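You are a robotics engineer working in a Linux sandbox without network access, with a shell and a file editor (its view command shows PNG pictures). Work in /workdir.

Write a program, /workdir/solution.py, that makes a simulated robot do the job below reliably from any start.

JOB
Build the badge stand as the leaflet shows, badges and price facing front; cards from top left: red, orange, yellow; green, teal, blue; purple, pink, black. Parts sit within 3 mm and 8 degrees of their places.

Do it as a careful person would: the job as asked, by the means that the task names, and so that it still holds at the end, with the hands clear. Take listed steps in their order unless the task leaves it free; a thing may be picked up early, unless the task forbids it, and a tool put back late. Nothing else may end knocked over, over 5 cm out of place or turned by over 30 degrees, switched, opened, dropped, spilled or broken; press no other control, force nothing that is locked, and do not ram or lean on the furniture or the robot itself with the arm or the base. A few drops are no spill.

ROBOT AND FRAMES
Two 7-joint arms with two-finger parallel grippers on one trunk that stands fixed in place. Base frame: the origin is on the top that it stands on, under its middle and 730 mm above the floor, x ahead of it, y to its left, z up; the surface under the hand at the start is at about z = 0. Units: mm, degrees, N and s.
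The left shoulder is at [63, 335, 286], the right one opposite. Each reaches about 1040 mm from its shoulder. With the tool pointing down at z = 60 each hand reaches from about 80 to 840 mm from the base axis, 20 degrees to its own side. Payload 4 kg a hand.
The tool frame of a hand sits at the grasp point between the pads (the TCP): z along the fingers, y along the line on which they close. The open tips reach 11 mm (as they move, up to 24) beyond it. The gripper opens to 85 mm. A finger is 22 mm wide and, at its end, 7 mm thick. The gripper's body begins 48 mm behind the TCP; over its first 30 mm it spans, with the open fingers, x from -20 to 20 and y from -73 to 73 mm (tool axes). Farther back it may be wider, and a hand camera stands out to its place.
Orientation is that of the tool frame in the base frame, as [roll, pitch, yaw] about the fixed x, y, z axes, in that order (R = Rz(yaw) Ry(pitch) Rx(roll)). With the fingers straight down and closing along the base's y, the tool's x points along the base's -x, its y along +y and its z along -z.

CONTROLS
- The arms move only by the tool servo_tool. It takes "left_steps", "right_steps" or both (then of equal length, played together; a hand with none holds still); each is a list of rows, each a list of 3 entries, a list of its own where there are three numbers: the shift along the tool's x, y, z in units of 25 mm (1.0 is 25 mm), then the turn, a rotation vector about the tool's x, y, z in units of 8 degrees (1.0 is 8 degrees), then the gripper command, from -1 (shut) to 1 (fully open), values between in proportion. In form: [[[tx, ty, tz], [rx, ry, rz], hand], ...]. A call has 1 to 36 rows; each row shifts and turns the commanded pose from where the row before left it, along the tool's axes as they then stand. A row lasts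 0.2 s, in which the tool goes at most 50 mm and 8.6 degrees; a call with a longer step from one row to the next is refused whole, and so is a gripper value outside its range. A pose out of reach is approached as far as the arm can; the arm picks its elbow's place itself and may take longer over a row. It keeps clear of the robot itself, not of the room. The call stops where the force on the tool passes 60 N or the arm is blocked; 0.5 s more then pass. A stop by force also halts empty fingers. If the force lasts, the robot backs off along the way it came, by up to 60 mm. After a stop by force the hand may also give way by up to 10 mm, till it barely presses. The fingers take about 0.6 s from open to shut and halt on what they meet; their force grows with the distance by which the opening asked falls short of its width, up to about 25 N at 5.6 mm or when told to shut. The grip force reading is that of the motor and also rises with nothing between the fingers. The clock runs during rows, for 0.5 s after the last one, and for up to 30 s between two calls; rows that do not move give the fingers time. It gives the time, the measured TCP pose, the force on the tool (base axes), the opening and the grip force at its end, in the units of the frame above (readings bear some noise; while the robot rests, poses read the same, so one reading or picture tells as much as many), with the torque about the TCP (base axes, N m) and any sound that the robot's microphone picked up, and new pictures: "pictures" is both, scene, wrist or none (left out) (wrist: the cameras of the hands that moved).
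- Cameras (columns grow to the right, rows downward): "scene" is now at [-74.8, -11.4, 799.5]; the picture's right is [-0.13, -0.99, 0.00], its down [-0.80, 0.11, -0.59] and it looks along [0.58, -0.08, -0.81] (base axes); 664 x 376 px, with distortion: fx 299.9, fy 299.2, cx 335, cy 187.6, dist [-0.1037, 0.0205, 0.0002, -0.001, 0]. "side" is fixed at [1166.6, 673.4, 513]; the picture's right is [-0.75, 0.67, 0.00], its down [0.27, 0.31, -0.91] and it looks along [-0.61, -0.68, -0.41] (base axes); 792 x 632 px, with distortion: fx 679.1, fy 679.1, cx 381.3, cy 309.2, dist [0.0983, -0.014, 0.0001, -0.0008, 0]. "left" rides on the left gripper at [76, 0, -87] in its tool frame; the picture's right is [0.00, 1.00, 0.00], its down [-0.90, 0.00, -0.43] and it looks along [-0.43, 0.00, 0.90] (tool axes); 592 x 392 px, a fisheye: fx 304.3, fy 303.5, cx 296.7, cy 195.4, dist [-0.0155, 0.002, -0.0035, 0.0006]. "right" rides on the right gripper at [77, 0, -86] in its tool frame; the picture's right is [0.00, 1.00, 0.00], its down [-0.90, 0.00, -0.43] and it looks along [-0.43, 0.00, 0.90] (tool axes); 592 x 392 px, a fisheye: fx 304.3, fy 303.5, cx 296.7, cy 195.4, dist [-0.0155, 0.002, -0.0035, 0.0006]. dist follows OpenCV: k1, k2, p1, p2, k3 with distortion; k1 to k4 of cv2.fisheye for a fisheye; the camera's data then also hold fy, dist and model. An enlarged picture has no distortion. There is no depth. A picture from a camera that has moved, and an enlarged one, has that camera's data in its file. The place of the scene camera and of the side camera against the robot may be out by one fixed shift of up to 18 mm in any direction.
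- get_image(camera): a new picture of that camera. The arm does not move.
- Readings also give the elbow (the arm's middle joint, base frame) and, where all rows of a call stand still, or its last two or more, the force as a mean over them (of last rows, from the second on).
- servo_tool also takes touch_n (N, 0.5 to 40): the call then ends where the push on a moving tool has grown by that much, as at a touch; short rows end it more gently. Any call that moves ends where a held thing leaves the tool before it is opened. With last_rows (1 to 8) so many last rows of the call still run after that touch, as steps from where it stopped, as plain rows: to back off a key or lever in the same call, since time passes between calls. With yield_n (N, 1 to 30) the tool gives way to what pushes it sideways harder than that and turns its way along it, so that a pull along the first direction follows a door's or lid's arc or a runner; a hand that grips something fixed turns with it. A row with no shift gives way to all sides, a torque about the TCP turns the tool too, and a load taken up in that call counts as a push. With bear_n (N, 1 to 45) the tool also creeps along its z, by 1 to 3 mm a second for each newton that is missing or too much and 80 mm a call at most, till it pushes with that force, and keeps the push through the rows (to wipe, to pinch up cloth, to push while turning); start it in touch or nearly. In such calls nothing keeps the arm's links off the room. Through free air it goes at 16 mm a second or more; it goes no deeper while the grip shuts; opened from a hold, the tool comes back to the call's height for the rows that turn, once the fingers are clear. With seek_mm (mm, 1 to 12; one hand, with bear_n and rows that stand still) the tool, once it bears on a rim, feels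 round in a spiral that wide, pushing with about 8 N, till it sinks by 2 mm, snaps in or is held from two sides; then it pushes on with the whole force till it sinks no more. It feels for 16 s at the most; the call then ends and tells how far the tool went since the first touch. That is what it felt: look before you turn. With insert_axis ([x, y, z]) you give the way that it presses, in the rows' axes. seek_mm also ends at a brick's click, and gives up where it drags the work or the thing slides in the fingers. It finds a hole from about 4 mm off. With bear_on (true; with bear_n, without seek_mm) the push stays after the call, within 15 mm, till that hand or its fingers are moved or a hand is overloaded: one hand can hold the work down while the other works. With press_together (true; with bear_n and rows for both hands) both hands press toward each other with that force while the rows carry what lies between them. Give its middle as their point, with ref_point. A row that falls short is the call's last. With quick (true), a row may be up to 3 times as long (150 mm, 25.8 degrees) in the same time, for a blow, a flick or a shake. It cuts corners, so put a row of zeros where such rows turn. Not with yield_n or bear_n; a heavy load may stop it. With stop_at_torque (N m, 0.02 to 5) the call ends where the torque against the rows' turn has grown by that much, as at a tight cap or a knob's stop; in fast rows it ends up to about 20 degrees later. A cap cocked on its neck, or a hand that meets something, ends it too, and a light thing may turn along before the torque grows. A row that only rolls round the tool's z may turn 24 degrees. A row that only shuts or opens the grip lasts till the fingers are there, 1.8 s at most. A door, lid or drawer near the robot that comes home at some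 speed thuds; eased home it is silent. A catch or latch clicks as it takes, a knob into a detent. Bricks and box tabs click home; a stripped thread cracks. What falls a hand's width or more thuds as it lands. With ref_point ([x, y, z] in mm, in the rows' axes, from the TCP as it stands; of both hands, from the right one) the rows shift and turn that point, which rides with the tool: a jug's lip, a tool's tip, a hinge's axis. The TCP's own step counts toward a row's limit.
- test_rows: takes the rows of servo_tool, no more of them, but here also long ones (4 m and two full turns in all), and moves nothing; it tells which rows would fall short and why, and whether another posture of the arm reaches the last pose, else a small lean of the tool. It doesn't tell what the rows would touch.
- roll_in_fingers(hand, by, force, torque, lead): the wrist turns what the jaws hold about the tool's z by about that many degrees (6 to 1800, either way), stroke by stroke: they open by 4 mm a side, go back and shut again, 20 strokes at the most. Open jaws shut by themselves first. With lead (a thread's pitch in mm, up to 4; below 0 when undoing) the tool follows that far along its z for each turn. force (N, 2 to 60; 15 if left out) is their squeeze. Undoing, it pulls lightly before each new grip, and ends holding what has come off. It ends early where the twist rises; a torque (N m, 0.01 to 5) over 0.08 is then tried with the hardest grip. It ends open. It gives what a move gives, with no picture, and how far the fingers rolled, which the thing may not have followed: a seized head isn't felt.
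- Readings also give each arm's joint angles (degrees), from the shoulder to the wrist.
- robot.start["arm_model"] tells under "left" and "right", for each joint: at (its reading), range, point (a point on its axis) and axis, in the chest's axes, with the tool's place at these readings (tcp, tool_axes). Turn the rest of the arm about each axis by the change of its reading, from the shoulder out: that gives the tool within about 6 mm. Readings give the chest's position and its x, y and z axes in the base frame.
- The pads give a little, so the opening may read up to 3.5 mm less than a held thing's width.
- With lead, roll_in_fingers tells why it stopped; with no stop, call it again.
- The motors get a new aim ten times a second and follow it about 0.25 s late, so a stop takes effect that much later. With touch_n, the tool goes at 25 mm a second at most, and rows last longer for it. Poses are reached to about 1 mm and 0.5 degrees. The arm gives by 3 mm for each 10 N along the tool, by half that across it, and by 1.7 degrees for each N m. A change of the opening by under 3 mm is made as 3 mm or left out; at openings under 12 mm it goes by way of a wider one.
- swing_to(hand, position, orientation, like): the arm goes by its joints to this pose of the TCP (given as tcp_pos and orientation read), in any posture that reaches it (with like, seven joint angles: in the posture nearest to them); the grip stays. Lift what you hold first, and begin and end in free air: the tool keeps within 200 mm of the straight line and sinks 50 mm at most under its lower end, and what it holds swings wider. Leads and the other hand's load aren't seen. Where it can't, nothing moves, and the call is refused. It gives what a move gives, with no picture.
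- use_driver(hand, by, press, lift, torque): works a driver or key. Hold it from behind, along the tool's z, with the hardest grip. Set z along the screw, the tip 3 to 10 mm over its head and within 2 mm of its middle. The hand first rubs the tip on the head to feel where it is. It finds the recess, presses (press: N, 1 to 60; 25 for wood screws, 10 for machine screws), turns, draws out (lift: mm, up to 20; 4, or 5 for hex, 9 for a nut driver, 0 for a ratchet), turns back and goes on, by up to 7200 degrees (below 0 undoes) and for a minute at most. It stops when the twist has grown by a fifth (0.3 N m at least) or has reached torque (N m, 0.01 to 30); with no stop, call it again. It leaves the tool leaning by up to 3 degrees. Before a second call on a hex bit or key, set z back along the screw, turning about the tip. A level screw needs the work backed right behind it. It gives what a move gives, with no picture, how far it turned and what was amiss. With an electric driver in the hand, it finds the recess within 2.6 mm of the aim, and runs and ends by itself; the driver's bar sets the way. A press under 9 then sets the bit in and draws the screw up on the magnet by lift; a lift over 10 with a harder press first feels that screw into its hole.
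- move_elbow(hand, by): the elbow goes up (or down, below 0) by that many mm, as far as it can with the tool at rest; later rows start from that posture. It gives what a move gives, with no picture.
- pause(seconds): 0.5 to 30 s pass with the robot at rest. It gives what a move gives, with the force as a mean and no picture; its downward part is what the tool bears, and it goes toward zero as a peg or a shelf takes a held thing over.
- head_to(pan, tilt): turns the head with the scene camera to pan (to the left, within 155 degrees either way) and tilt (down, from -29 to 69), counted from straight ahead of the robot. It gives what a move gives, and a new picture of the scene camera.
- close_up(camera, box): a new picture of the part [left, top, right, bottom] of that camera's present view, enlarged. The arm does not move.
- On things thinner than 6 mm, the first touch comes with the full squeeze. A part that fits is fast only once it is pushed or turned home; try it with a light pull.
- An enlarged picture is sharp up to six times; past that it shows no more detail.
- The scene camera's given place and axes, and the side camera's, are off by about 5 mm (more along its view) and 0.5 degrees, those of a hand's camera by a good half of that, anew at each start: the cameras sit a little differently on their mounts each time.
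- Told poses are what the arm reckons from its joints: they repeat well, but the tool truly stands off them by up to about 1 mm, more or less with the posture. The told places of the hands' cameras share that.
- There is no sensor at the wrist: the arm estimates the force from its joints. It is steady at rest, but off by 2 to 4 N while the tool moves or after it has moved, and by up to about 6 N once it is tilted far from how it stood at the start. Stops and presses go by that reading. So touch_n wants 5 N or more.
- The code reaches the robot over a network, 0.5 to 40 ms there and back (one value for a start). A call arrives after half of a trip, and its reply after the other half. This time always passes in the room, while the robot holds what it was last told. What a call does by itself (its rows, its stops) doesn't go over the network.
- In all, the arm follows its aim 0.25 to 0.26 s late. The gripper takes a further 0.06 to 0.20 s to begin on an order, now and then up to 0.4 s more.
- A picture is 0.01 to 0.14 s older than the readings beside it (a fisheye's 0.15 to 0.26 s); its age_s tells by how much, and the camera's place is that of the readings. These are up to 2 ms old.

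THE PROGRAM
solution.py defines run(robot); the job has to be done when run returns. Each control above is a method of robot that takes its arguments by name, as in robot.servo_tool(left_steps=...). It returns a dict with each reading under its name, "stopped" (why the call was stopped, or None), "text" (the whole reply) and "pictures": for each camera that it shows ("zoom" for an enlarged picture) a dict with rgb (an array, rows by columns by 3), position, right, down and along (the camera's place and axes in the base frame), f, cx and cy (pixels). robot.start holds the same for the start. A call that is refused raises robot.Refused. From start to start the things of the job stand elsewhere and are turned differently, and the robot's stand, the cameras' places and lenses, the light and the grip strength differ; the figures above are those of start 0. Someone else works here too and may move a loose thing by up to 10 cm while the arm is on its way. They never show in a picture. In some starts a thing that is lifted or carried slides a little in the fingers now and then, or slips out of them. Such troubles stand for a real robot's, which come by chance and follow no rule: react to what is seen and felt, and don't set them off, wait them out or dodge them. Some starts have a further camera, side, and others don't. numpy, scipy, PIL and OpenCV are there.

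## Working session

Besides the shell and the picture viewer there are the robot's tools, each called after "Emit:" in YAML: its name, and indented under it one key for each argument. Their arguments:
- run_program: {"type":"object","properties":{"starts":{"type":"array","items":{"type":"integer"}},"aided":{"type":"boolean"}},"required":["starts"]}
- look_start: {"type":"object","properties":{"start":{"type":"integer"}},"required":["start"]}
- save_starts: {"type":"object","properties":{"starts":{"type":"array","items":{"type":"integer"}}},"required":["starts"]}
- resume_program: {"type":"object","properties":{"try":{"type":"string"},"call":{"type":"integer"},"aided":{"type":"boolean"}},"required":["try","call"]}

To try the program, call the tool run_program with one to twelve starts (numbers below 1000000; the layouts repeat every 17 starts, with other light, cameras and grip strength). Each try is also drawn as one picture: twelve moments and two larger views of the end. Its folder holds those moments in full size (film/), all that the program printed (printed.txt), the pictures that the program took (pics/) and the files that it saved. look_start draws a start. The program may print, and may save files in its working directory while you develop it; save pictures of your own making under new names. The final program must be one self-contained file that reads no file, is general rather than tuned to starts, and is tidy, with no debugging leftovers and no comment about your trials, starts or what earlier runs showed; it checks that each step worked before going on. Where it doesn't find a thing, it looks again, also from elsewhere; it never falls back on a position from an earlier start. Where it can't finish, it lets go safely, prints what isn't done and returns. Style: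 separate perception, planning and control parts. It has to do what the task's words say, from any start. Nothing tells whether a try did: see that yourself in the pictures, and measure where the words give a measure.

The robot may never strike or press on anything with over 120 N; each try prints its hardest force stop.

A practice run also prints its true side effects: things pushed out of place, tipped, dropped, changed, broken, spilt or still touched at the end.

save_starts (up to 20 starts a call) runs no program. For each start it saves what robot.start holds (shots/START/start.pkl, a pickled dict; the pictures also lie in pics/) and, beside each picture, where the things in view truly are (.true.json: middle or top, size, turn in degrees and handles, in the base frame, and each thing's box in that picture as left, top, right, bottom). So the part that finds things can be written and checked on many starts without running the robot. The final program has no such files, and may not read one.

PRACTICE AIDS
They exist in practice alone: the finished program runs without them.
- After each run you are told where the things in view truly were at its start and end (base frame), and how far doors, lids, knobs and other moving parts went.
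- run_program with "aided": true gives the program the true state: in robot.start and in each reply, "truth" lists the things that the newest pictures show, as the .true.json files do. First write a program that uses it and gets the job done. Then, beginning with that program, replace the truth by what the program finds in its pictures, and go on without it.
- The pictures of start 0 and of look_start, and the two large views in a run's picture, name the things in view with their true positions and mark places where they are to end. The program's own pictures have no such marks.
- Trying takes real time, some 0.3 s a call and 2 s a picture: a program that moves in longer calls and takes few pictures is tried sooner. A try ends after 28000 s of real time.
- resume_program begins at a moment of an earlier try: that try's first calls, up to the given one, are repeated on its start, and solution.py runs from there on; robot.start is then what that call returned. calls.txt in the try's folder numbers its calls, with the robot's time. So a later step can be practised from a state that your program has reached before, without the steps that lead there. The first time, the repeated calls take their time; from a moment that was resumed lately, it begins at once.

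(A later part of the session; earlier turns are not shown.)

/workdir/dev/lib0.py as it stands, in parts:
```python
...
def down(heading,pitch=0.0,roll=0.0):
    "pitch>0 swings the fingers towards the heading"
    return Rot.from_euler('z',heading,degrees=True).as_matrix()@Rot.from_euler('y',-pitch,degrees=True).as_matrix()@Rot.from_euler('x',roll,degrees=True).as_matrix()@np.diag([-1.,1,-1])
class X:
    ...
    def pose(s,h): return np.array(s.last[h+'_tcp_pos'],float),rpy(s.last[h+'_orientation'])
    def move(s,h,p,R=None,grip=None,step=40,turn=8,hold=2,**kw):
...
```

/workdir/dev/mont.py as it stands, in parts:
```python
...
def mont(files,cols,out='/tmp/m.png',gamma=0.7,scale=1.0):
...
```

View /tmp/m.png

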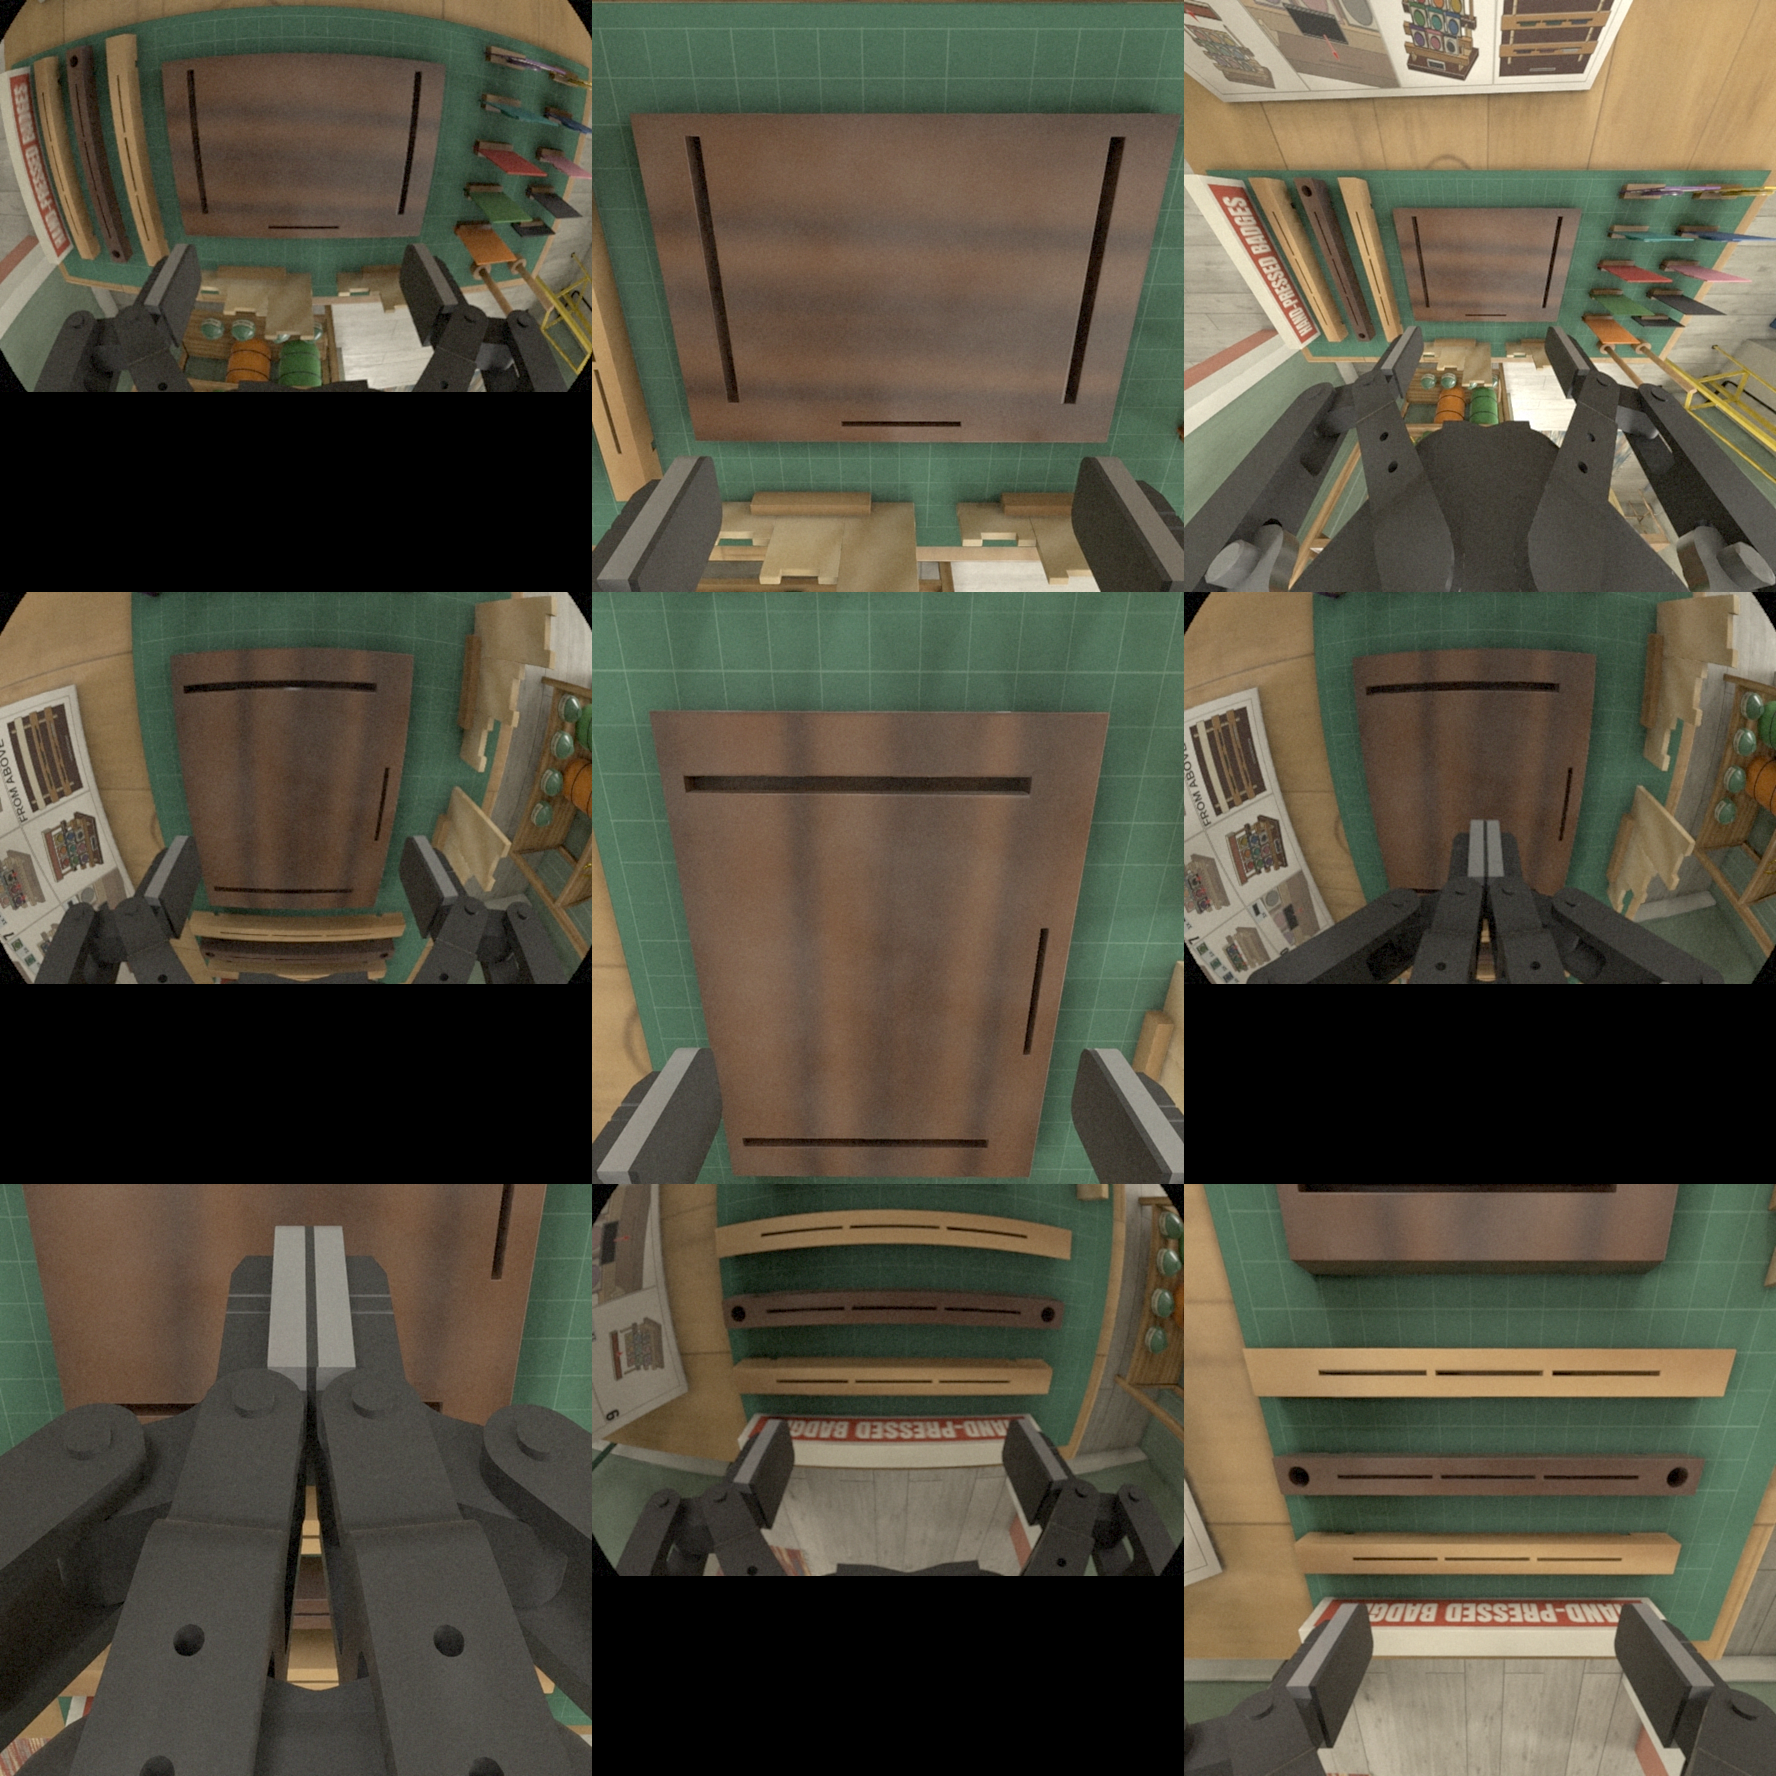

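```bash
cd /workdir; python3 -c "
import pickle,numpy as np
from scipy.spatial.transform import Rotation as Rot
np.set_printoptions(precision=3,suppress=True)
L=pickle.load(open('runs/003_start0/log.pkl','rb'))
for p in L:
    if 'tcp' not in p: continue
    t,R=p['tcp']; C=np.array([p['right'],p['down'],p['along']]).T
    print(p['cam'],p['box'],p['f'],p['cx'],p['cy'],p.get('fy'),p['rgb'].shape,R.T@(p['position']-t),Rot.from_matrix(R.T@C).as_euler('xyz',degrees=True))
for s in range(0,17,3):
    st=pickle.load(open(f'shots/{s}/start.pkl','rb'))
    for h in('left','right'):
        p=st['pictures'][h];t=np.array(st[h+'_tcp_pos']);R=Rot.from_euler('xyz',st[h+'_orientation'],degrees=True).as_matrix();C=np.array([p['right'],p['down'],p['along']]).T
        print(s,h,R.T@(p['position']-t),Rot.from_matrix(R.T@C).as_euler('xyz',degrees=True),p['f'],p['cx'],p['cy'])
print([t['name'] for t in L[0]['truth']] if isinstance(L[0]['truth'],list) else L[0]['truth'])
"
cat > dev/e2.py <<'E'
def run(robot):
    x=X(robot)
    r=robot.swing_to(hand='left',position=[575,60,260],orientation=[180,0,90],like=[20,30,20,90,-10,60,-90]); x.last=r
    print(r['left_joint angles'],r['left_tcp_pos'],r['left_orientation'],r['t'])
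    x.move('left',[575,60,160],down(-90))
    def step(d,rv=(0,0,0),hold=0,rep=1):
        p0,R0=x.pose('left')
        rows=[[list(map(float,R0.T@np.array(d)/25/rep)),list(map(float,R0.T@np.array(rv)/8/rep)),1.0]]*rep+[[[0,0,0],[0,0,0],1.0]]*hold
        x.last=robot.servo_tool(left_steps=rows,pictures='none')
        p,R=x.pose('left')
        print(d,rv,hold,'moved',np.round(p-p0,2),'at',p,x.last['left_orientation'],x.last['left_ft_force'])
    for i in range(3): step([0,0,0])
    for i in range(2): step([0,0,0],hold=8)
    for d in [0.2]*4+[-0.2]*4+[0.5,-0.5,1,-1]: step([d,0,0])
    for d in [-2]*4+[2]*2: step([0,0,d],hold=2)
    for d in [-10,10,-10,10]: step([0,0,d],rep=5)
    x.last=robot.pause(seconds=3);print(x.pose('left')[0])
    for d in [0.3]*3+[-0.3]*3: step([0,0,0],[d,0,0])
E
cat dev/lib0.py dev/e2.py > solution.py
```

```text
left None 304.3 296.7 195.4 303.5 (392, 592, 3) [ 76.201   0.399 -86.136] [-25.494   0.008  89.964]
left [146, 60, 446, 260] 504.4 297.5 370.1 None (592, 592, 3) [ 76.201   0.399 -86.136] [-25.494   0.008  89.964]
left [20, 10, 572, 380] 173.8 297.6 296.5 None (592, 592, 3) [ 76.101   0.399 -86.135] [-25.494   0.008  89.964]
left None 304.3 296.7 195.4 303.5 (392, 592, 3) [ 77.1    -0.031 -85.9  ] [-25.512  -0.039  89.958]
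left [146, 60, 446, 260] 504.4 297.5 370.1 None (592, 592, 3) [ 77.1    -0.031 -85.9  ] [-25.512  -0.04   89.956]
left None 304.3 296.7 195.4 303.5 (392, 592, 3) [ 76.948  -0.052 -86.336] [-25.486  -0.07   89.97 ]
left [196, 230, 396, 392] 727.7 298.3 -37.7 None (592, 592, 3) [ 76.948  -0.052 -86.336] [-25.486  -0.07   89.97 ]
left None 304.3 296.7 195.4 303.5 (392, 592, 3) [ 75.952  -0.784 -85.83 ] [-25.476   0.062  89.943]
left [146, 60, 446, 260] 504.4 297.5 370.1 None (592, 592, 3) [ 75.952  -0.784 -85.83 ] [-25.476   0.062  89.943]
right None 304.3 296.7 195.4 303.5 (392, 592, 3) [ 78.05   -0.214 -86.336] [-25.509   0.018  90.007]
right [100, 20, 492, 280] 331.5 297.4 372.5 None (592, 592, 3) [ 77.95   -0.214 -86.336] [-25.507   0.021  90.003]
0 left [ 76.4     0.75  -86.201] [-25.417  -0.055  89.993] 304.3 296.7 195.4
0 right [ 77.402   1.016 -86.298] [-25.435  -0.029  89.995] 304.3 296.7 195.4
3 left [ 76.849   0.584 -86.035] [-25.468   0.009  90.099] 304.3 296.7 195.4
3 right [ 77.401   0.665 -86.5  ] [-25.525   0.023  90.067] 304.3 296.7 195.4
6 left [ 76.801   0.416 -86.001] [-25.633  -0.034  89.895] 304.3 296.7 195.4
6 right [ 77.452   0.551 -86.764] [-25.637  -0.106  89.935] 304.3 296.7 195.4
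9 left [ 76.601   0.466 -86.1  ] [-25.507   0.083  89.96 ] 304.3 296.7 195.4
9 right [ 77.299   0.735 -86.7  ] [-25.517   0.051  90.019] 304.3 296.7 195.4
12 left [ 76.7  -0.7 -86. ] [-25.581   0.088  89.992] 304.3 296.7 195.4
12 right [ 76.399  -0.733 -86.7  ] [-25.586   0.044  89.948] 304.3 296.7 195.4
15 left [ 75.9   0.3 -86.1] [-25.532   0.012  90.   ] 304.3 296.7 195.4
15 right [ 75.8   0.6 -86.6] [-25.555   0.05   89.998] 304.3 296.7 195.4
['stepped cheek', 'stepped cheek', 'plain rail', 'plain rail', 'drilled rail', 'dowel post', 'dowel post', 'header sign', 'price slate', 'red badge card', 'orange badge card', 'yellow badge card', 'green badge card', 'teal badge card', 'blue badge card', 'purple badge card']
```

Emit:
run_program:
  starts: [0]

```text
start 0: the program ran to its end; ended at 40 s after 36 calls; force stops 0; side effects: none; picture: runs/004_start0/film.png
truly, at the start (base frame, mm): stepped cheek middle [725.0, -45.0, 57.0], turned 90.0 degrees; stepped cheek middle [725.0, 125.0, 57.0], turned 90.0 degrees; plain rail middle [575.0, -157.0, 20.0], turned 180.0 degrees; plain rail middle [575.0, -267.0, 20.0], turned 180.0 degrees; drilled rail middle [575.0, -212.0, 20.0], turned 180.0 degrees; dowel post middle [725.0, 255.0, 61.0], turned 90.0 degrees; dowel post middle [725.0, 325.0, 61.0], turned 90.0 degrees; header sign middle [575.0, -322.0, 30.0], turned 180.0 degrees; price slate middle [660.0, 320.0, 25.0], turned 90.0 degrees; red badge card middle [563.0, 220.0, 44.0], turned 90.0 degrees; orange badge card middle [663.0, 220.0, 44.0], turned 90.0 degrees; yellow badge card middle [463.0, 320.0, 44.0], turned 90.0 degrees; green badge card middle [613.0, 220.0, 44.0], turned 90.0 degrees; teal badge card middle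 [513.0, 220.0, 44.0], turned 90.0 degrees; blue badge card middle [513.0, 320.0, 44.0], turned 90.0 degrees; purple badge card middle [463.0, 220.0, 44.0], turned 90.0 degrees
truly, at the end (base frame, mm): stepped cheek middle [725.0, -45.0, 57.0], turned 90.0 degrees; stepped cheek middle [725.0, 125.0, 57.0], turned 90.0 degrees; plain rail middle [575.0, -157.0, 20.0], turned 180.0 degrees; plain rail middle [575.0, -267.0, 20.0], turned 180.0 degrees; drilled rail middle [575.0, -212.0, 20.0], turned 180.0 degrees; dowel post middle [725.0, 255.0, 61.0], turned 90.0 degrees; dowel post middle [725.0, 325.0, 61.0], turned 90.0 degrees; header sign middle [575.0, -322.0, 30.0], turned 180.0 degrees; price slate middle [660.0, 320.0, 25.0], turned 90.0 degrees; red badge card middle [563.0, 220.0, 44.0], turned 90.0 degrees; orange badge card middle [663.0, 220.0, 44.0], turned 90.0 degrees; yellow badge card middle [463.0, 320.0, 44.0], turned 90.0 degrees; green badge card middle [613.0, 220.0, 44.0], turned 90.0 degrees; teal badge card middle [513.0, 220.0, 44.0], turned 90.0 degrees; blue badge card middle [513.0, 320.0, 44.0], turned 90.0 degrees; purple badge card middle [463.0, 220.0, 44.0], turned 90.0 degrees
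 0 moved [0. 0. 0.] at [575.1  60.5 160.9] [179.9, 0.3, 90.0] [1.0, 0.4, 2.9]
[-0.2, 0, 0] (0, 0, 0) 0 moved [0. 0. 0.] at [575.1  60.5 160.9] [179.9, 0.3, 90.0] [0.9, 0.4, 2.8]
[-0.2, 0, 0] (0, 0, 0) 0 moved [0. 0. 0.] at [575.1  60.5 160.9] [179.9, 0.3, 90.0] [0.9, 0.5, 2.8]
[-0.2, 0, 0] (0, 0, 0) 0 moved [0. 0. 0.] at [575.1  60.5 160.9] [179.9, 0.3, 90.0] [0.9, 0.4, 2.8]
[0.5, 0, 0] (0, 0, 0) 0 moved [0. 0. 0.] at [575.1  60.5 160.9] [179.9, 0.3, 90.0] [0.9, 0.4, 2.8]
[-0.5, 0, 0] (0, 0, 0) 0 moved [0. 0. 0.] at [575.1  60.5 160.9] [179.9, 0.3, 90.0] [0.9, 0.4, 2.8]
[1, 0, 0] (0, 0, 0) 0 moved [ 1.4 -0.2  0.1] at [576.5  60.3 161. ] [179.9, 0.3, 90.0] [0.3, 1.2, 2.4]
[-1, 0, 0] (0, 0, 0) 0 moved [-1.4  0.1 -0.5] at [575.1  60.4 160.5] [179.9, 0.3, 90.0] [0.5, 1.1, 2.6]
[0, 0, -2] (0, 0, 0) 2 moved [ 0.2 -0.1 -1.8] at [575.3  60.3 158.7] [179.9, 0.3, 90.0] [0.5, 0.2, 3.5]
[0, 0, -2] (0, 0, 0) 2 moved [-0.2  0.2 -2. ] at [575.1  60.5 156.7] [179.9, 0.3, 90.0] [-0.2, 0.0, 4.3]
[0, 0, -2] (0, 0, 0) 2 moved [ 0.3 -0.1 -1.9] at [575.4  60.4 154.8] [179.9, 0.3, 90.0] [-0.8, 0.4, 3.3]
[0, 0, -2] (0, 0, 0) 2 moved [ 0.   0.  -2.2] at [575.4  60.4 152.6] [179.9, 0.3, 90.0] [-0.4, -0.2, 3.0]
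[0, 0, 2] (0, 0, 0) 2 moved [-0.1  0.   2.1] at [575.3  60.4 154.7] [179.9, 0.3, 90.0] [-0.4, 0.0, 1.4]
[0, 0, 2] (0, 0, 0) 2 moved [-0.2 -0.2  2. ] at [575.1  60.2 156.7] [179.9, 0.3, 90.0] [-1.6, -0.7, 0.9]
[0, 0, -10] (0, 0, 0) 0 moved [-0.3 -0.1 -9.9] at [574.8  60.1 146.8] [179.9, 0.3, 90.0] [-1.4, -1.1, 4.1]
[0, 0, 10] (0, 0, 0) 0 moved [-0.2  0.  10.1] at [574.6  60.1 156.9] [179.9, 0.3, 90.0] [-0.8, 0.0, 0.4]
[0, 0, -10] (0, 0, 0) 0 moved [ 0.7  0.  -9.7] at [575.3  60.1 147.2] [179.9, 0.3, 90.0] [0.2, 1.4, 0.8]
[0, 0, 10] (0, 0, 0) 0 moved [-0.5  0.4  9.7] at [574.8  60.5 156.9] [179.9, 0.3, 90.0] [-1.1, 1.6, -0.2]
[574.9  60.4 156.9]
[0, 0, 0] [0.3, 0, 0] 0 moved [-0.1 -0.1  0. ] at [574.8  60.3 156.9] [179.8, -0.2, 90.0] [-1.5, 1.8, -0.4]
[0, 0, 0] [0.3, 0, 0] 0 moved [ 0.   0.  -0.2] at [574.8  60.3 156.7] [179.9, -0.2, 90.0] [-1.5, 1.8, -0.3]
[0, 0, 0] [0.3, 0, 0] 0 moved [ 0.1 -0.1  0.2] at [574.9  60.2 156.9] [179.8, -0.7, 90.0] [-0.9, 1.4, -0.1]
[0, 0, 0] [-0.3, 0, 0] 0 moved [-0.2  0.1 -0.5] at [574.7  60.3 156.4] [179.9, -0.2, 90.0] [-1.3, 0.7, 0.5]
[0, 0, 0] [-0.3, 0, 0] 0 moved [0.1 0.  0.4] at [574.8  60.3 156.8] [179.8, -0.2, 90.0] [-1.4, 0.8, 0.4]
[0, 0, 0] [-0.3, 0, 0] 0 moved [ 0.1  0.  -0.2] at [574.9  60.3 156.6] [179.9, 0.3, 90.0] [-0.5, 0.6, 1.0]
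```

```bash
cd /workdir; cat $(ls -d runs/* | tail -1)/printed.txt
```

```text
[41.1, 41.4, 30.0, 58.1, -19.2, 84.9, -105.8] [575.0, 59.2, 259.3] [-180.0, -0.2, 89.9] 2.7
left to [575.  60. 160.] err [0.  0.5 0.7] [-0.3 -0.1  0. ] None [41.4, 45.2, 28.2, 69.8, -21.2, 69.8, -103.2] [1.0, 0.5, 2.7] 85.2 t 4.2
[0, 0, 0] (0, 0, 0) 0 moved [0.1 0.  0.3] at [575.1  60.5 161. ] [179.9, 0.3, 90.0] [1.0, 0.4, 2.8]
[0, 0, 0] (0, 0, 0) 0 moved [ 0.   0.  -0.1] at [575.1  60.5 160.9] [179.9, 0.3, 90.0] [1.0, 0.5, 2.8]
[0, 0, 0] (0, 0, 0) 0 moved [0. 0. 0.] at [575.1  60.5 160.9] [179.9, 0.3, 90.0] [1.1, 0.5, 2.8]
[0, 0, 0] (0, 0, 0) 8 moved [0. 0. 0.] at [575.1  60.5 160.9] [179.9, 0.3, 90.0] [1.0, 0.5, 2.8]
[0, 0, 0] (0, 0, 0) 8 moved [0. 0. 0.] at [575.1  60.5 160.9] [179.9, 0.3, 90.0] [1.0, 0.5, 2.7]
[0.2, 0, 0] (0, 0, 0) 0 moved [0. 0. 0.] at [575.1  60.5 160.9] [179.9, 0.3, 90.0] [1.0, 0.4, 2.7]
[0.2, 0, 0] (0, 0, 0) 0 moved [0. 0. 0.] at [575.1  60.5 160.9] [179.9, 0.3, 90.0] [1.0, 0.5, 2.8]
[0.2, 0, 0] (0, 0, 0) 0 moved [0. 0. 0.] at [575.1  60.5 160.9] [179.9, 0.3, 90.0] [0.9, 0.5, 2.8]
[0.2, 0, 0] (0, 0, 0) 0 moved [0. 0. 0.] at [575.1  60.5 160.9] [179.9, 0.3, 90.0] [0.9, 0.5, 2.7]
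[-0.2, 0, 0] (0, 0, 0) 0 moved [0. 0. 0.] at [575.1  60.5 160.9] [179.9, 0.3, 90.0] [1.0, 0.4, 2.9]
[-0.2, 0, 0] (0, 0, 0) 0 moved [0. 0. 0.] at [575.1  60.5 160.9] [179.9, 0.3, 90.0] [0.9, 0.4, 2.8]
[-0.2, 0, 0] (0, 0, 0) 0 moved [0. 0. 0.] at [575.1  60.5 160.9] [179.9, 0.3, 90.0] [0.9, 0.5, 2.8]
[-0.2, 0, 0] (0, 0, 0) 0 moved [0. 0. 0.] at [575.1  60.5 160.9] [179.9, 0.3, 90.0] [0.9, 0.4, 2.8]
[0.5, 0, 0] (0, 0, 0) 0 moved [0. 0. 0.] at [575.1  60.5 160.9] [179.9, 0.3, 90.0] [0.9, 0.4, 2.8]
[-0.5, 0, 0] (0, 0, 0) 0 moved [0. 0. 0.] at [575.1  60.5 160.9] [179.9, 0.3, 90.0] [0.9, 0.4, 2.8]
[1, 0, 0] (0, 0, 0) 0 moved [ 1.4 -0.2  0.1] at [576.5  60.3 161. ] [179.9, 0.3, 90.0] [0.3, 1.2, 2.4]
[-1, 0, 0] (0, 0, 0) 0 moved [-1.4  0.1 -0.5] at [575.1  60.4 160.5] [179.9, 0.3, 90.0] [0.5, 1.1, 2.6]
[0, 0, -2] (0, 0, 0) 2 moved [ 0.2 -0.1 -1.8] at [575.3  60.3 158.7] [179.9, 0.3, 90.0] [0.5, 0.2, 3.5]
[0, 0, -2] (0, 0, 0) 2 moved [-0.2  0.2 -2. ] at [575.1  60.5 156.7] [179.9, 0.3, 90.0] [-0.2, 0.0, 4.3]
[0, 0, -2] (0, 0, 0) 2 moved [ 0.3 -0.1 -1.9] at [575.4  60.4 154.8] [179.9, 0.3, 90.0] [-0.8, 0.4, 3.3]
[0, 0, -2] (0, 0, 0) 2 moved [ 0.   0.  -2.2] at [575.4  60.4 152.6] [179.9, 0.3, 90.0] [-0.4, -0.2, 3.0]
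[0, 0, 2] (0, 0, 0) 2 moved [-0.1  0.   2.1] at [575.3  60.4 154.7] [179.9, 0.3, 90.0] [-0.4, 0.0, 1.4]
[0, 0, 2] (0, 0, 0) 2 moved [-0.2 -0.2  2. ] at [575.1  60.2 156.7] [179.9, 0.3, 90.0] [-1.6, -0.7, 0.9]
[0, 0, -10] (0, 0, 0) 0 moved [-0.3 -0.1 -9.9] at [574.8  60.1 146.8] [179.9, 0.3, 90.0] [-1.4, -1.1, 4.1]
[0, 0, 10] (0, 0, 0) 0 moved [-0.2  0.  10.1] at [574.6  60.1 156.9] [179.9, 0.3, 90.0] [-0.8, 0.0, 0.4]
[0, 0, -10] (0, 0, 0) 0 moved [ 0.7  0.  -9.7] at [575.3  60.1 147.2] [179.9, 0.3, 90.0] [0.2, 1.4, 0.8]
[0, 0, 10] (0, 0, 0) 0 moved [-0.5  0.4  9.7] at [574.8  60.5 156.9] [179.9, 0.3, 90.0] [-1.1, 1.6, -0.2]
[574.9  60.4 156.9]
[0, 0, 0] [0.3, 0, 0] 0 moved [-0.1 -0.1  0. ] at [574.8  60.3 156.9] [179.8, -0.2, 90.0] [-1.5, 1.8, -0.4]
[0, 0, 0] [0.3, 0, 0] 0 moved [ 0.   0.  -0.2] at [574.8  60.3 156.7] [179.9, -0.2, 90.0] [-1.5, 1.8, -0.3]
[0, 0, 0] [0.3, 0, 0] 0 moved [ 0.1 -0.1  0.2] at [574.9  60.2 156.9] [179.8, -0.7, 90.0] [-0.9, 1.4, -0.1]
[0, 0, 0] [-0.3, 0, 0] 0 moved [-0.2  0.1 -0.5] at [574.7  60.3 156.4] [179.9, -0.2, 90.0] [-1.3, 0.7, 0.5]
[0, 0, 0] [-0.3, 0, 0] 0 moved [0.1 0.  0.4] at [574.8  60.3 156.8] [179.8, -0.2, 90.0] [-1.4, 0.8, 0.4]
[0, 0, 0] [-0.3, 0, 0] 0 moved [ 0.1  0.  -0.2] at [574.9  60.3 156.6] [179.9, 0.3, 90.0] [-0.5, 0.6, 1.0]
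```

```bash
mkdir -p /workdir/src; cd /workdir; cat > src/a_geom.py <<'E'
import itertools
import math

import cv2
import numpy as np
from scipy import ndimage
from scipy.spatial.transform import Rotation

# ============================================================================
# Geometry.  A pose is a 4 x 4 matrix; lengths are in mm, angles in degrees.
# ============================================================================

X, Y, Z = np.eye(3)
HANDS = ("left", "right")


def vec(*values):
    return np.array(values, float)


def unit(v):
    v = np.asarray(v, float)
    return v / np.maximum(np.linalg.norm(v, axis=-1, keepdims=True), 1e-12)


def pose(rot=None, at=(0, 0, 0)):
    T = np.eye(4)
    if rot is not None:
        T[:3, :3] = rot
    T[:3, 3] = at
    return T


def shift(x=0.0, y=0.0, z=0.0):
    return pose(at=(x, y, z))


def turn(axis, degrees):
    return pose(Rotation.from_rotvec(np.radians(degrees) * unit(axis)).as_matrix())


def inv(T):
    return pose(T[:3, :3].T, -T[:3, :3].T @ T[:3, 3])


def apply(T, points):
    return np.asarray(points, float) @ T[:3, :3].T + T[:3, 3]


def rotvec(R):
    return np.degrees(Rotation.from_matrix(R[:3, :3]).as_rotvec())


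def twist(step):
    """The small motion (x, y, z, rx, ry, rz) as a pose."""
    return pose(Rotation.from_rotvec(np.radians(step[3:])).as_matrix(), step[:3])


def untwist(T):
    return np.concatenate([T[:3, 3], rotvec(T)])


def gap(A, B):
    """Distance and angle between two poses."""
    d = untwist(inv(A) @ B)
    return np.linalg.norm(d[:3]), np.linalg.norm(d[3:])


def blend(A, B, s):
    return A @ twist(untwist(inv(A) @ B) * s)


def raised(T, by):
    return shift(z=by) @ T


def at_height(T, z):
    return raised(T, z - T[2, 3])


def upright(x, y, z, yaw):
    return shift(x, y, z) @ turn(Z, yaw)


def yaw_of(T):
    return math.degrees(math.atan2(T[1, 0], T[0, 0]))


def tilt_of(T):
    return math.degrees(math.acos(np.clip(T[2, 2], -1, 1)))


def tool_down(heading, lean=0.0):
    """Fingers down, the hand camera facing `heading`; `lean` swings the fingers that way."""
    return turn(Z, heading) @ turn(Y, -lean) @ pose(np.diag([-1.0, 1.0, -1.0]))


E
cat > src/d_kin.py <<'E'
class Kinematics:
    """One arm's joints: where they put the tool, and the elbow-up posture for a tool pose."""

    def __init__(self, start, hand):
        model = start["arm_model"][hand]
        chest = pose(np.array(start["chest axes"], float).T, start["chest position"])
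        self.zero = np.array(model["at"], float)
        self.limits = np.array(model["range"], float)
        self.points = apply(chest, model["point"])
        self.axes = unit(np.array(model["axis"], float) @ chest[:3, :3].T)
        tool_axes = Rotation.from_matrix(np.array(model["tool_axes"], float).T).as_matrix()
        self.tool = chest @ pose(tool_axes, model["tcp"])
        self.shoulder = self.points[1]
        self.wrist_back = np.linalg.norm(self.points[5] - self.tool[:3, 3])
        self.spin_sign = np.sign(self.axes[6] @ self.tool[:3, 2])
        stretched = self.chain(vec(0, 0, 0, 0, 0, 0, 0))[1]
        self.span = np.linalg.norm(stretched[5] - stretched[1])

    def chain(self, joints):
        """The tool's pose, and a point on and the direction of each joint's axis."""
        rots = Rotation.from_rotvec(np.radians(joints - self.zero)[:, None] * self.axes).as_matrix()
        T, points, axes = np.eye(4), [], []
        for R, point, axis in zip(rots, self.points, self.axes):
            points.append(T[:3, :3] @ point + T[:3, 3])
            axes.append(T[:3, :3] @ axis)
            T = T @ pose(R, point - R @ point)
        return T @ self.tool, np.array(points), np.array(axes)

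    def slack(self, T):
        """How much farther the arm could stretch."""
        return self.span - np.linalg.norm(T[:3, 3] - self.wrist_back * T[:3, 2] - self.shoulder)

    def posture(self, T):
        """Joint angles for the pose with the elbow over the arm's line, or None."""
        if self.slack(T) < 4:
            return None
        wrist = T[:3, 3] - self.wrist_back * T[:3, 2] - self.shoulder
        q = vec(math.degrees(math.atan2(wrist[1], wrist[0])) * self.axes[0][2], 35, 0, 75, 0, 70, 0)
        local = self.chain(q)[0][:3, :3].T @ T[:3, :3]
        q[6] = self.spin_sign * math.degrees(math.atan2(local[1, 0] - local[0, 1], local[0, 0] + local[1, 1]))
        free = [0, 1, 3, 4, 5, 6]
        for _ in range(40):
            now, points, axes = self.chain(q)
            error = np.concatenate([(T[:3, 3] - now[:3, 3]) / 300, np.radians(rotvec(T @ inv(now)))])
            if np.abs(error).max() < 1e-3:
                q[6] = (q[6] + 180) % 360 - 180
                inside = (q > self.limits[:, 0] + 3) & (q < self.limits[:, 1] - 3)
                return q if inside.all() else None
            J = np.vstack([np.cross(axes, now[:3, 3] - points).T / 300, axes.T])[:, free]
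            step = np.degrees(np.linalg.solve(J.T @ J + 1e-4 * np.eye(6), J.T @ error))
            q[free] += step * min(1.0, 25 / np.abs(step).max())
        return None


E
cat src/a_geom.py src/d_kin.py > /tmp/k.py; cat >> /tmp/k.py <<'E'
import pickle,time
np.set_printoptions(precision=1,suppress=True)
for s in (0,3):
  st=pickle.load(open(f'shots/{s}/start.pkl','rb'))
  for h in HANDS:
    K=Kinematics(st,h); print(K.span,K.wrist_back,K.shoulder,K.spin_sign)
    for hd in (0,-90,90,180):
        t=time.time();print(h,hd,K.posture(shift(575,20,160)@tool_down(hd)),time.time()-t)
    if s==0: print(K.chain(vec(41.4, 45.2, 28.2, 69.8, -21.2, 69.8, -103.2))[0][:3,3],K.chain(vec(3.3, 37.9, -11.1, 83.5, 8.0, 59.4, 73.9))[0][:3,3])
E
python3 /tmp/k.py
```

```text
735.1188541894554 309.50163165973845 [ 62.6 334.7 285.7] 1.0
left 0 [ 30.9  46.5   0.   63.3  -0.   70.3 149.1] 0.001279592514038086
left -90 [  30.9   46.5    0.    63.2   -0.    70.3 -120.9] 0.0009617805480957031
left 90 [30.9 46.5  0.  63.3 -0.  70.3 59.1] 0.0008575916290283203
left 180 [ 30.9  46.5   0.   63.2  -0.   70.3 -30.9] 0.0008153915405273438
[574.9  60.7 160.5] [575.7 239.4 149.7]
735.161316502738 309.5006462029053 [  59.9 -335.4  285.7] -1.0
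right 0 [ 34.1  49.7   0.   56.7  -0.   73.7 145.9] 0.0008699893951416016
right -90 [34.1 49.7  0.  56.7 -0.  73.7 55.9] 0.0008559226989746094
right 90 [  34.1   49.7    0.    56.7   -0.    73.7 -124.1] 0.0007612705230712891
right 180 [ 34.1  49.7   0.   56.7  -0.   73.7 -34.1] 0.0007793903350830078
[575.  -60.9 160.4] [ 575.6 -239.6  149.6]
735.1909475541626 309.50046849724083 [ 64.1 326.3 285.8] 1.0
left 0 [ 30.9  46.4   0.   63.3   0.   70.3 149.1] 0.0009329319000244141
left -90 [  30.9   46.5    0.    63.3    0.    70.3 -120.9] 0.0008285045623779297
left 90 [30.9 46.5  0.  63.3  0.  70.3 59.1] 0.0008027553558349609
left 180 [ 30.9  46.5   0.   63.3   0.   70.3 -30.9] 0.0008351802825927734
735.2287079320137 309.5002100160923 [  61.7 -335.2  285.8] -1.0
right 0 [ 34.1  49.7   0.   56.7   0.   73.6 145.9] 0.0008261203765869141
right -90 [34.1 49.7  0.  56.7  0.  73.6 55.9] 0.0007815361022949219
right 90 [  34.1   49.7    0.    56.7    0.    73.6 -124.1] 0.0007736682891845703
right 180 [ 34.1  49.7   0.   56.7   0.   73.6 -34.1] 0.0008530616760253906
```

```bash
cd /workdir; cat > dev/lib1.py <<'E'
import pickle
MOUNT=shift(76.5,0,-86.2)@pose(Rotation.from_euler('xyz',[-25.5,0,90],degrees=True).as_matrix())
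def read_pose(r,h): return pose(Rotation.from_euler('xyz',r[h+'_orientation'],degrees=True).as_matrix(),r[h+'_tcp_pos'])
def look_pose(target,dist,heading,elev,off=10):
    d=vec(math.cos(math.radians(heading))*math.cos(math.radians(elev)),math.sin(math.radians(heading))*math.cos(math.radians(elev)),-math.sin(math.radians(elev)))
    T=tool_down(heading,90-elev-25.5+off)
    T[:3,3]=np.array(target)-dist*d-T[:3,:3]@MOUNT[:3,3]
    return T
class D:
    def __init__(s,robot):
        s.r=robot;s.last=robot.start;s.K={h:Kinematics(robot.start,h) for h in HANDS};s.aim={h:read_pose(s.last,h) for h in HANDS};s.g={h:1.0 for h in HANDS};s.log=[]
    def swing(s,h,T):
        q=s.K[h].posture(T)
        s.last=s.r.swing_to(hand=h,position=T[:3,3].tolist(),orientation=Rotation.from_matrix(T[:3,:3]).as_euler('xyz',degrees=True).tolist(),like=q.tolist())
        s.aim[h]=read_pose(s.last,h)
    def go(s,h,T,width=None,step=45,quiet=True,**kw):
        if width is not None: s.g[h]=float(np.clip(width/42.5-1,-1,1))
        A=s.aim[h];q=s.K[h].posture(T)
        if q is None: print('UNREACHABLE',h,T[:3,3],s.K[h].slack(T));return False
        spin=s.K[h].spin_sign*(q[6]-s.last[h+'_joint angles'][6])
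        if gap(A,T)[1]<30: spin=0
        B=T@turn(Z,-spin);d,a=gap(A,B)
        n=max(1,math.ceil(max(d/step,(a+abs(spin))/8.3)))
        P=[blend(A,B,i/n)@turn(Z,spin*i/n) for i in range(n+1)]
        rows=[]
        for a,b in zip(P,P[1:]):
            u=untwist(inv(a)@b);rows.append([(u[:3]/25).tolist(),(u[3:]/8).tolist(),s.g[h]])
        while rows:
            s.last=s.r.servo_tool(**{h+'_steps':rows[:36]},pictures='none',**kw);rows=rows[36:]
        M=read_pose(s.last,h)
        if not quiet or s.last['stopped'] or gap(M,T)[0]>1: print(h,'err',np.round(untwist(inv(T)@M),2),M[:3,3],s.last['stopped'],s.last[h+'_joint angles'],s.last[h+'_ft_force'],s.last[h+'_gripper_width'])
        s.aim[h]=M if s.last['stopped'] else blend(T,M,0.5)
        return True
    def grip(s,h,width):
        s.g[h]=float(np.clip(width/42.5-1,-1,1))
        s.last=s.r.servo_tool(**{h+'_steps':[[[0,0,0],[0,0,0],s.g[h]]]*3},pictures='none')
        print('grip',width,s.last[h+'_gripper_width'],s.last[h+'_finger_force'],s.last[h+'_ft_force'],s.last['t'])
    def shot(s,h,pts,tag,margin=8):
        T=read_pose(s.last,h)@MOUNT
        p=apply(inv(T),pts);r=np.hypot(p[:,0],p[:,1]);th=np.arctan2(r,p[:,2]);uv=p[:,:2]/r[:,None]*th[:,None]*302+[296.7,195.4]
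        lo=np.clip(uv.min(0)-margin,0,[591,391]);hi=np.clip(uv.max(0)+margin,0,[591,391])
        p=dict(s.r.close_up(camera=h,box=[*map(float,lo),*map(float,hi)])['pictures']['zoom'])
        p.update(cam=h,tag=tag,tcp=read_pose(s.last,h),both={k:read_pose(s.last,k) for k in HANDS},width={k:s.last[k+'_gripper_width'] for k in HANDS});s.log.append(p)
    def save(s): pickle.dump(s.log,open('log.pkl','wb'))
def box(c,size): return np.array(c)+np.array(list(itertools.product([-.5,.5],repeat=3)))*size
E
cat > dev/e3.py <<'E'
def run(robot):
    d=D(robot)
    d.go('right',raised(d.aim['right'],50));d.go('left',raised(d.aim['left'],50))
    PR=shift(420,-330,330)@tool_down(-90);PL=shift(420,330,330)@tool_down(-90)
    d.swing('right',PR);d.swing('left',PL)
    B=box([570,20,18],[190,250,20])
    for h,P in(('left',PL),('right',PR)):
        for hd,el,di in [(-90,65,270),(0,80,270),(90,65,270),(180,85,270),(-90,90,200)]:
            if d.go(h,look_pose([570,20,25],di,hd,el)): d.shot(h,B,'base')
        d.go(h,P)
    h='left'
    for hd,el in[(-90,60),(90,75),(0,70)]:
        if d.go(h,look_pose([640,20,25],170,hd,el)): d.shot(h,box([645,20,25],[30,80,4]),'slateslot')
    for hd,el in[(-90,70),(0,70)]:
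        if d.go(h,look_pose([560,115,25],200,hd,el)): d.shot(h,box([560,115,25],[160,30,4]),'cheekslot')
    for hd,el,di in[(0,35,220),(-40,45,240),(45,45,240),(-90,65,240)]:
        if d.go(h,look_pose([725,125,60],di,hd,el)): d.shot(h,box([725,125,57],[6,140,95]),'cheek')
    for hd,el,di in[(0,40,240),(-60,50,240),(45,45,240)]:
        if d.go(h,look_pose([725,290,60],di,hd,el)): d.shot(h,box([725,290,61],[12,82,104]),'dowel');d.shot(h,box([660,320,25],[3,70,32]),'slate')
    for hd,el,di in[(-90,50,200),(-140,45,200),(0,55,200),(-90,85,200)]:
        if d.go(h,look_pose([463,320,60],di,hd,el)): d.shot(h,box([463,320,44],[6,56,70]),'card')
    d.go(h,PL)
    h='right'
    for hd,el,di in[(-90,70,250),(0,65,250),(90,60,250)]:
        if d.go(h,look_pose([575,-190,31],di,hd,el)): d.shot(h,box([575,-190,20],[256,80,22]),'rails')
    for hd,el,di in[(-90,75,150),(0,75,150),(90,75,150)]:
        if d.go(h,look_pose([490,-185,31],di,hd,el)): d.shot(h,box([490,-185,31],[90,80,2]),'railend')
    d.go(h,PR)
    for name,y,z,hz in[('plain',-157,38,22),('header',-322,55,42)]:
        G=shift(575,y,z)@tool_down(0)
        d.go(h,raised(G,100),width=36);d.go(h,G,quiet=False,touch_n=10);d.grip(h,0);d.go(h,raised(G,200),quiet=False)
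        d.shot(h,box([575,y,z+200-18],[256,22,22]),name+'_own')
        S=shift(560,-60,330)@tool_down(0)@turn(X,35)
        d.go(h,S);c=apply(S,[0,0,z-9-hz/2])
        for x in(-100,100):
            e=apply(S,[x,0,z-9])
            if d.go('left',look_pose(e,170,-90,12,off=15)): d.shot('left',box(e,[60,30,30]),name+'_under')
        if d.go('left',look_pose(c,290,-90,12,off=15)): d.shot('left',box(c,[260,60,60]),name+'_all')
        d.go('left',PL)
        d.go(h,raised(G,200));d.go(h,raised(G,15));d.go(h,raised(G,-5),step=2,touch_n=6,quiet=False);d.grip(h,36);d.go(h,raised(G,200),quiet=False)
    d.save()
E
cat src/a_geom.py src/d_kin.py dev/lib1.py dev/e3.py > solution.py
```

```text
(no output)
```

Emit:
run_program:
  starts: [0]

```text
start 0: the program ran to its end; ended at 223 s after 103 calls; force stops 0; side effects: none; picture: runs/005_start0/film.png
truly, at the start (base frame, mm): stepped cheek middle [725.0, -45.0, 57.0], turned 90.0 degrees; stepped cheek middle [725.0, 125.0, 57.0], turned 90.0 degrees; plain rail middle [575.0, -157.0, 20.0], turned 180.0 degrees; plain rail middle [575.0, -267.0, 20.0], turned 180.0 degrees; drilled rail middle [575.0, -212.0, 20.0], turned 180.0 degrees; dowel post middle [725.0, 255.0, 61.0], turned 90.0 degrees; dowel post middle [725.0, 325.0, 61.0], turned 90.0 degrees; header sign middle [575.0, -322.0, 30.0], turned 180.0 degrees; price slate middle [660.0, 320.0, 25.0], turned 90.0 degrees; red badge card middle [563.0, 220.0, 44.0], turned 90.0 degrees; orange badge card middle [663.0, 220.0, 44.0], turned 90.0 degrees; yellow badge card middle [463.0, 320.0, 44.0], turned 90.0 degrees; green badge card middle [613.0, 220.0, 44.0], turned 90.0 degrees; teal badge card middle [513.0, 220.0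, 44.0], turned 90.0 degrees; blue badge card middle [513.0, 320.0, 44.0], turned 90.0 degrees; purple badge card middle [463.0, 220.0, 44.0], turned 90.0 degrees
truly, at the end (base frame, mm): stepped cheek middle [725.0, -45.0, 57.0], turned 90.0 degrees; stepped cheek middle [725.0, 125.0, 57.0], turned 90.0 degrees; plain rail middle [576.0, -157.0, 20.0], turned 180.0 degrees; plain rail middle [575.0, -267.0, 20.0], turned 180.0 degrees; drilled rail middle [575.0, -212.0, 20.0], turned 180.0 degrees; dowel post middle [725.0, 255.0, 61.0], turned 90.0 degrees; dowel post middle [725.0, 325.0, 61.0], turned 90.0 degrees; header sign middle [575.0, -322.0, 30.0], turned 180.0 degrees; price slate middle [660.0, 320.0, 25.0], turned 90.0 degrees; red badge card middle [564.0, 220.0, 44.0], turned 90.0 degrees; orange badge card middle [664.0, 220.0, 44.0], turned 90.0 degrees; yellow badge card middle [464.0, 320.0, 44.0], turned 90.0 degrees; green badge card middle [614.0, 220.0, 44.0], turned 90.0 degrees; teal badge card middle [514.0, 220.0, 44.0], turned 90.0 degrees; blue badge card middle [514.0, 320.0, 44.0], turned 90.0 degrees; purple badge card middle [464.0, 220.0, 44.0], turned 90.0 degrees
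4.8, 49.9, -50.5, 76.8, 69.4, 74.9, 78.3] [-0.6, 2.0, 1.4] 85.2
UNREACHABLE left [449.17093806 320.         168.11093706] 402.2513307827417
right err [ 0.65  1.   -0.88  0.15  0.2   0.19] [ 574.  -220.2  183.9] None [15.6, 35.0, 19.9, 84.5, -28.4, 65.1, -76.5] [-1.1, -0.2, -1.6] 85.2
right err [0.4 0.6 0.5 0.  0.  0.1] [ 574.6 -156.4   37.5] None [10.9, 49.7, -13.4, 84.7, 13.9, 47.2, 150.7] [-1.7, -0.8, -0.6] 35.6
grip 0 22.0 25.2 [-1.4, -1.4, -1.5] 188.2
right err [ 0.5 -0.4  0.2  0.   0.   0.1] [ 574.5 -157.4  237.8] None [9.3, 36.0, -16.9, 70.3, 10.2, 75.1, 154.1] [-0.7, -0.6, -1.9] 22.0
UNREACHABLE right [560. -60. 330.] -2.3467390219291246
left err [ 1.7   1.2  -0.23 -0.05  0.2  -0.23] [661.2 -18.4 377.8] None [-8.1, 49.7, -33.3, 58.8, -45.0, 66.4, -86.4] [0.5, -0.1, 1.5] 85.2
left err [ 0.97  1.3   0.22 -0.25  0.2  -0.23] [461.3 -19.1 378.3] None [-23.5, 28.0, -46.2, 103.5, -61.3, 51.7, -67.2] [-1.7, -2.2, 0.7] 85.2
left err [-0.62  1.1   1.07  0.12 -0.2  -0.08] [561.1 103.2 413.4] None [-28.9, 35.9, -38.2, 80.5, -49.1, 73.2, -76.4] [0.3, 0.6, -0.4] 85.2
left err [ 0.   0.8  0.9  0.1  0.1 -0.1] [420.8 330.  329.1] None [-21.7, 8.7, -25.2, 93.9, 3.9, 78.3, -94.2] [-0.3, 0.1, 2.1] 85.2
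right err [-0.3  0.  -4.3  0.  -0.1  0.1] [ 575.3 -157.    37.3] stopped in row 11 (right hand): the force on the tool changed by as much as was asked; the commanded pose now lies on the row's line, as far along as the tool got [10.6, 49.8, -13.8, 84.6, 14.5, 47.3, 150.4] [-1.7, -2.1, -1.5] 22.0
grip 36 36.0 0.1 [-0.8, -2.1, -2.4] 206.9
right err [-0.1 -0.5  1.9  0.   0.   0.1] [ 575.1 -157.5  236.1] None [9.1, 36.2, -17.3, 70.4, 10.5, 74.9, 153.9] [-0.9, -2.2, -0.5] 36.0
UNREACHABLE right [ 575. -322.  155.] 189.77736893663723
UNREACHABLE right [ 575. -322.   55.] 213.92862276394135
grip 0 0.0 18.8 [-0.3, -2.9, -1.3] 211.4
UNREACHABLE right [ 575. -322.  255.] 149.3253501236121
UNREACHABLE right [560. -60. 330.] -2.3467390219291246
left err [-0.08 -0.4  -1.24  0.1   0.    0.  ] [659.6 -27.9 365.9] None [-10.4, 52.5, -41.9, 59.8, -37.8, 62.0, -88.3] [1.5, 0.7, 2.1] 85.2
left err [ 0.66 -0.7   0.5  -0.12  0.1   0.08] [559.3 100.2 406.7] None [-34.3, 39.5, -50.1, 81.6, -41.5, 67.1, -80.3] [0.6, -0.4, 1.4] 85.2
UNREACHABLE right [ 575. -322.  255.] 149.3253501236121
UNREACHABLE right [ 575. -322.   70.] 211.45095723123245
UNREACHABLE right [ 575. -322.   50.] 214.66106236238397
grip 36 36.0 0.0 [0.1, -2.7, -1.3] 223.4
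UNREACHABLE right [ 575. -322.  255.] 149.3253501236121
```

```bash
cd /workdir; python3 -c "
import pickle,sys,cv2
sys.path.insert(0,'dev');from mont import mont
L=pickle.load(open('runs/005_start0/log.pkl','rb'))
print([(i,p['tag'],int(p['f'])) for i,p in enumerate(L)])
def g(i):
    im=L[i]['rgb'][...,::-1].copy();cv2.putText(im,str(i),(5,25),0,.8,(0,255,255),2);return im
T=[p['tag'] for p in L]
sel=[T.index('slateslot'),T.index('cheekslot'),T.index('cheek'),T.index('cheek')+3,T.index('dowel'),T.index('slate'),T.index('card'),T.index('card')+1,T.index('railend'),T.index('railend')+1,T.index('plain_own'),T.index('rails')]
mont([g(i) for i in sel],4,scale=0.8)
"
```

```text
[(0, 'base', 549), (1, 'base', 503), (2, 'base', 541), (3, 'base', 518), (4, 'base', 462), (5, 'base', 545), (6, 'base', 503), (7, 'base', 545), (8, 'base', 520), (9, 'base', 460), (10, 'slateslot', 1193), (11, 'slateslot', 1093), (12, 'slateslot', 1068), (13, 'cheekslot', 644), (14, 'cheekslot', 666), (15, 'cheek', 730), (16, 'cheek', 911), (17, 'cheek', 874), (18, 'cheek', 769), (19, 'dowel', 1247), (20, 'slate', 1310), (21, 'dowel', 973), (22, 'slate', 1274), (23, 'dowel', 1015), (24, 'slate', 1608), (25, 'card', 1212), (26, 'card', 1334), (27, 'card', 1592), (28, 'rails', 484), (29, 'rails', 593), (30, 'rails', 475), (31, 'railend', 773), (32, 'railend', 853), (33, 'railend', 776), (34, 'plain_own', 387), (35, 'plain_under', 1260), (36, 'plain_under', 1254), (37, 'plain_all', 507), (38, 'header_own', 138), (39, 'header_under', 1257), (40, 'header_under', 1246), (41, 'header_all', 511)]
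```

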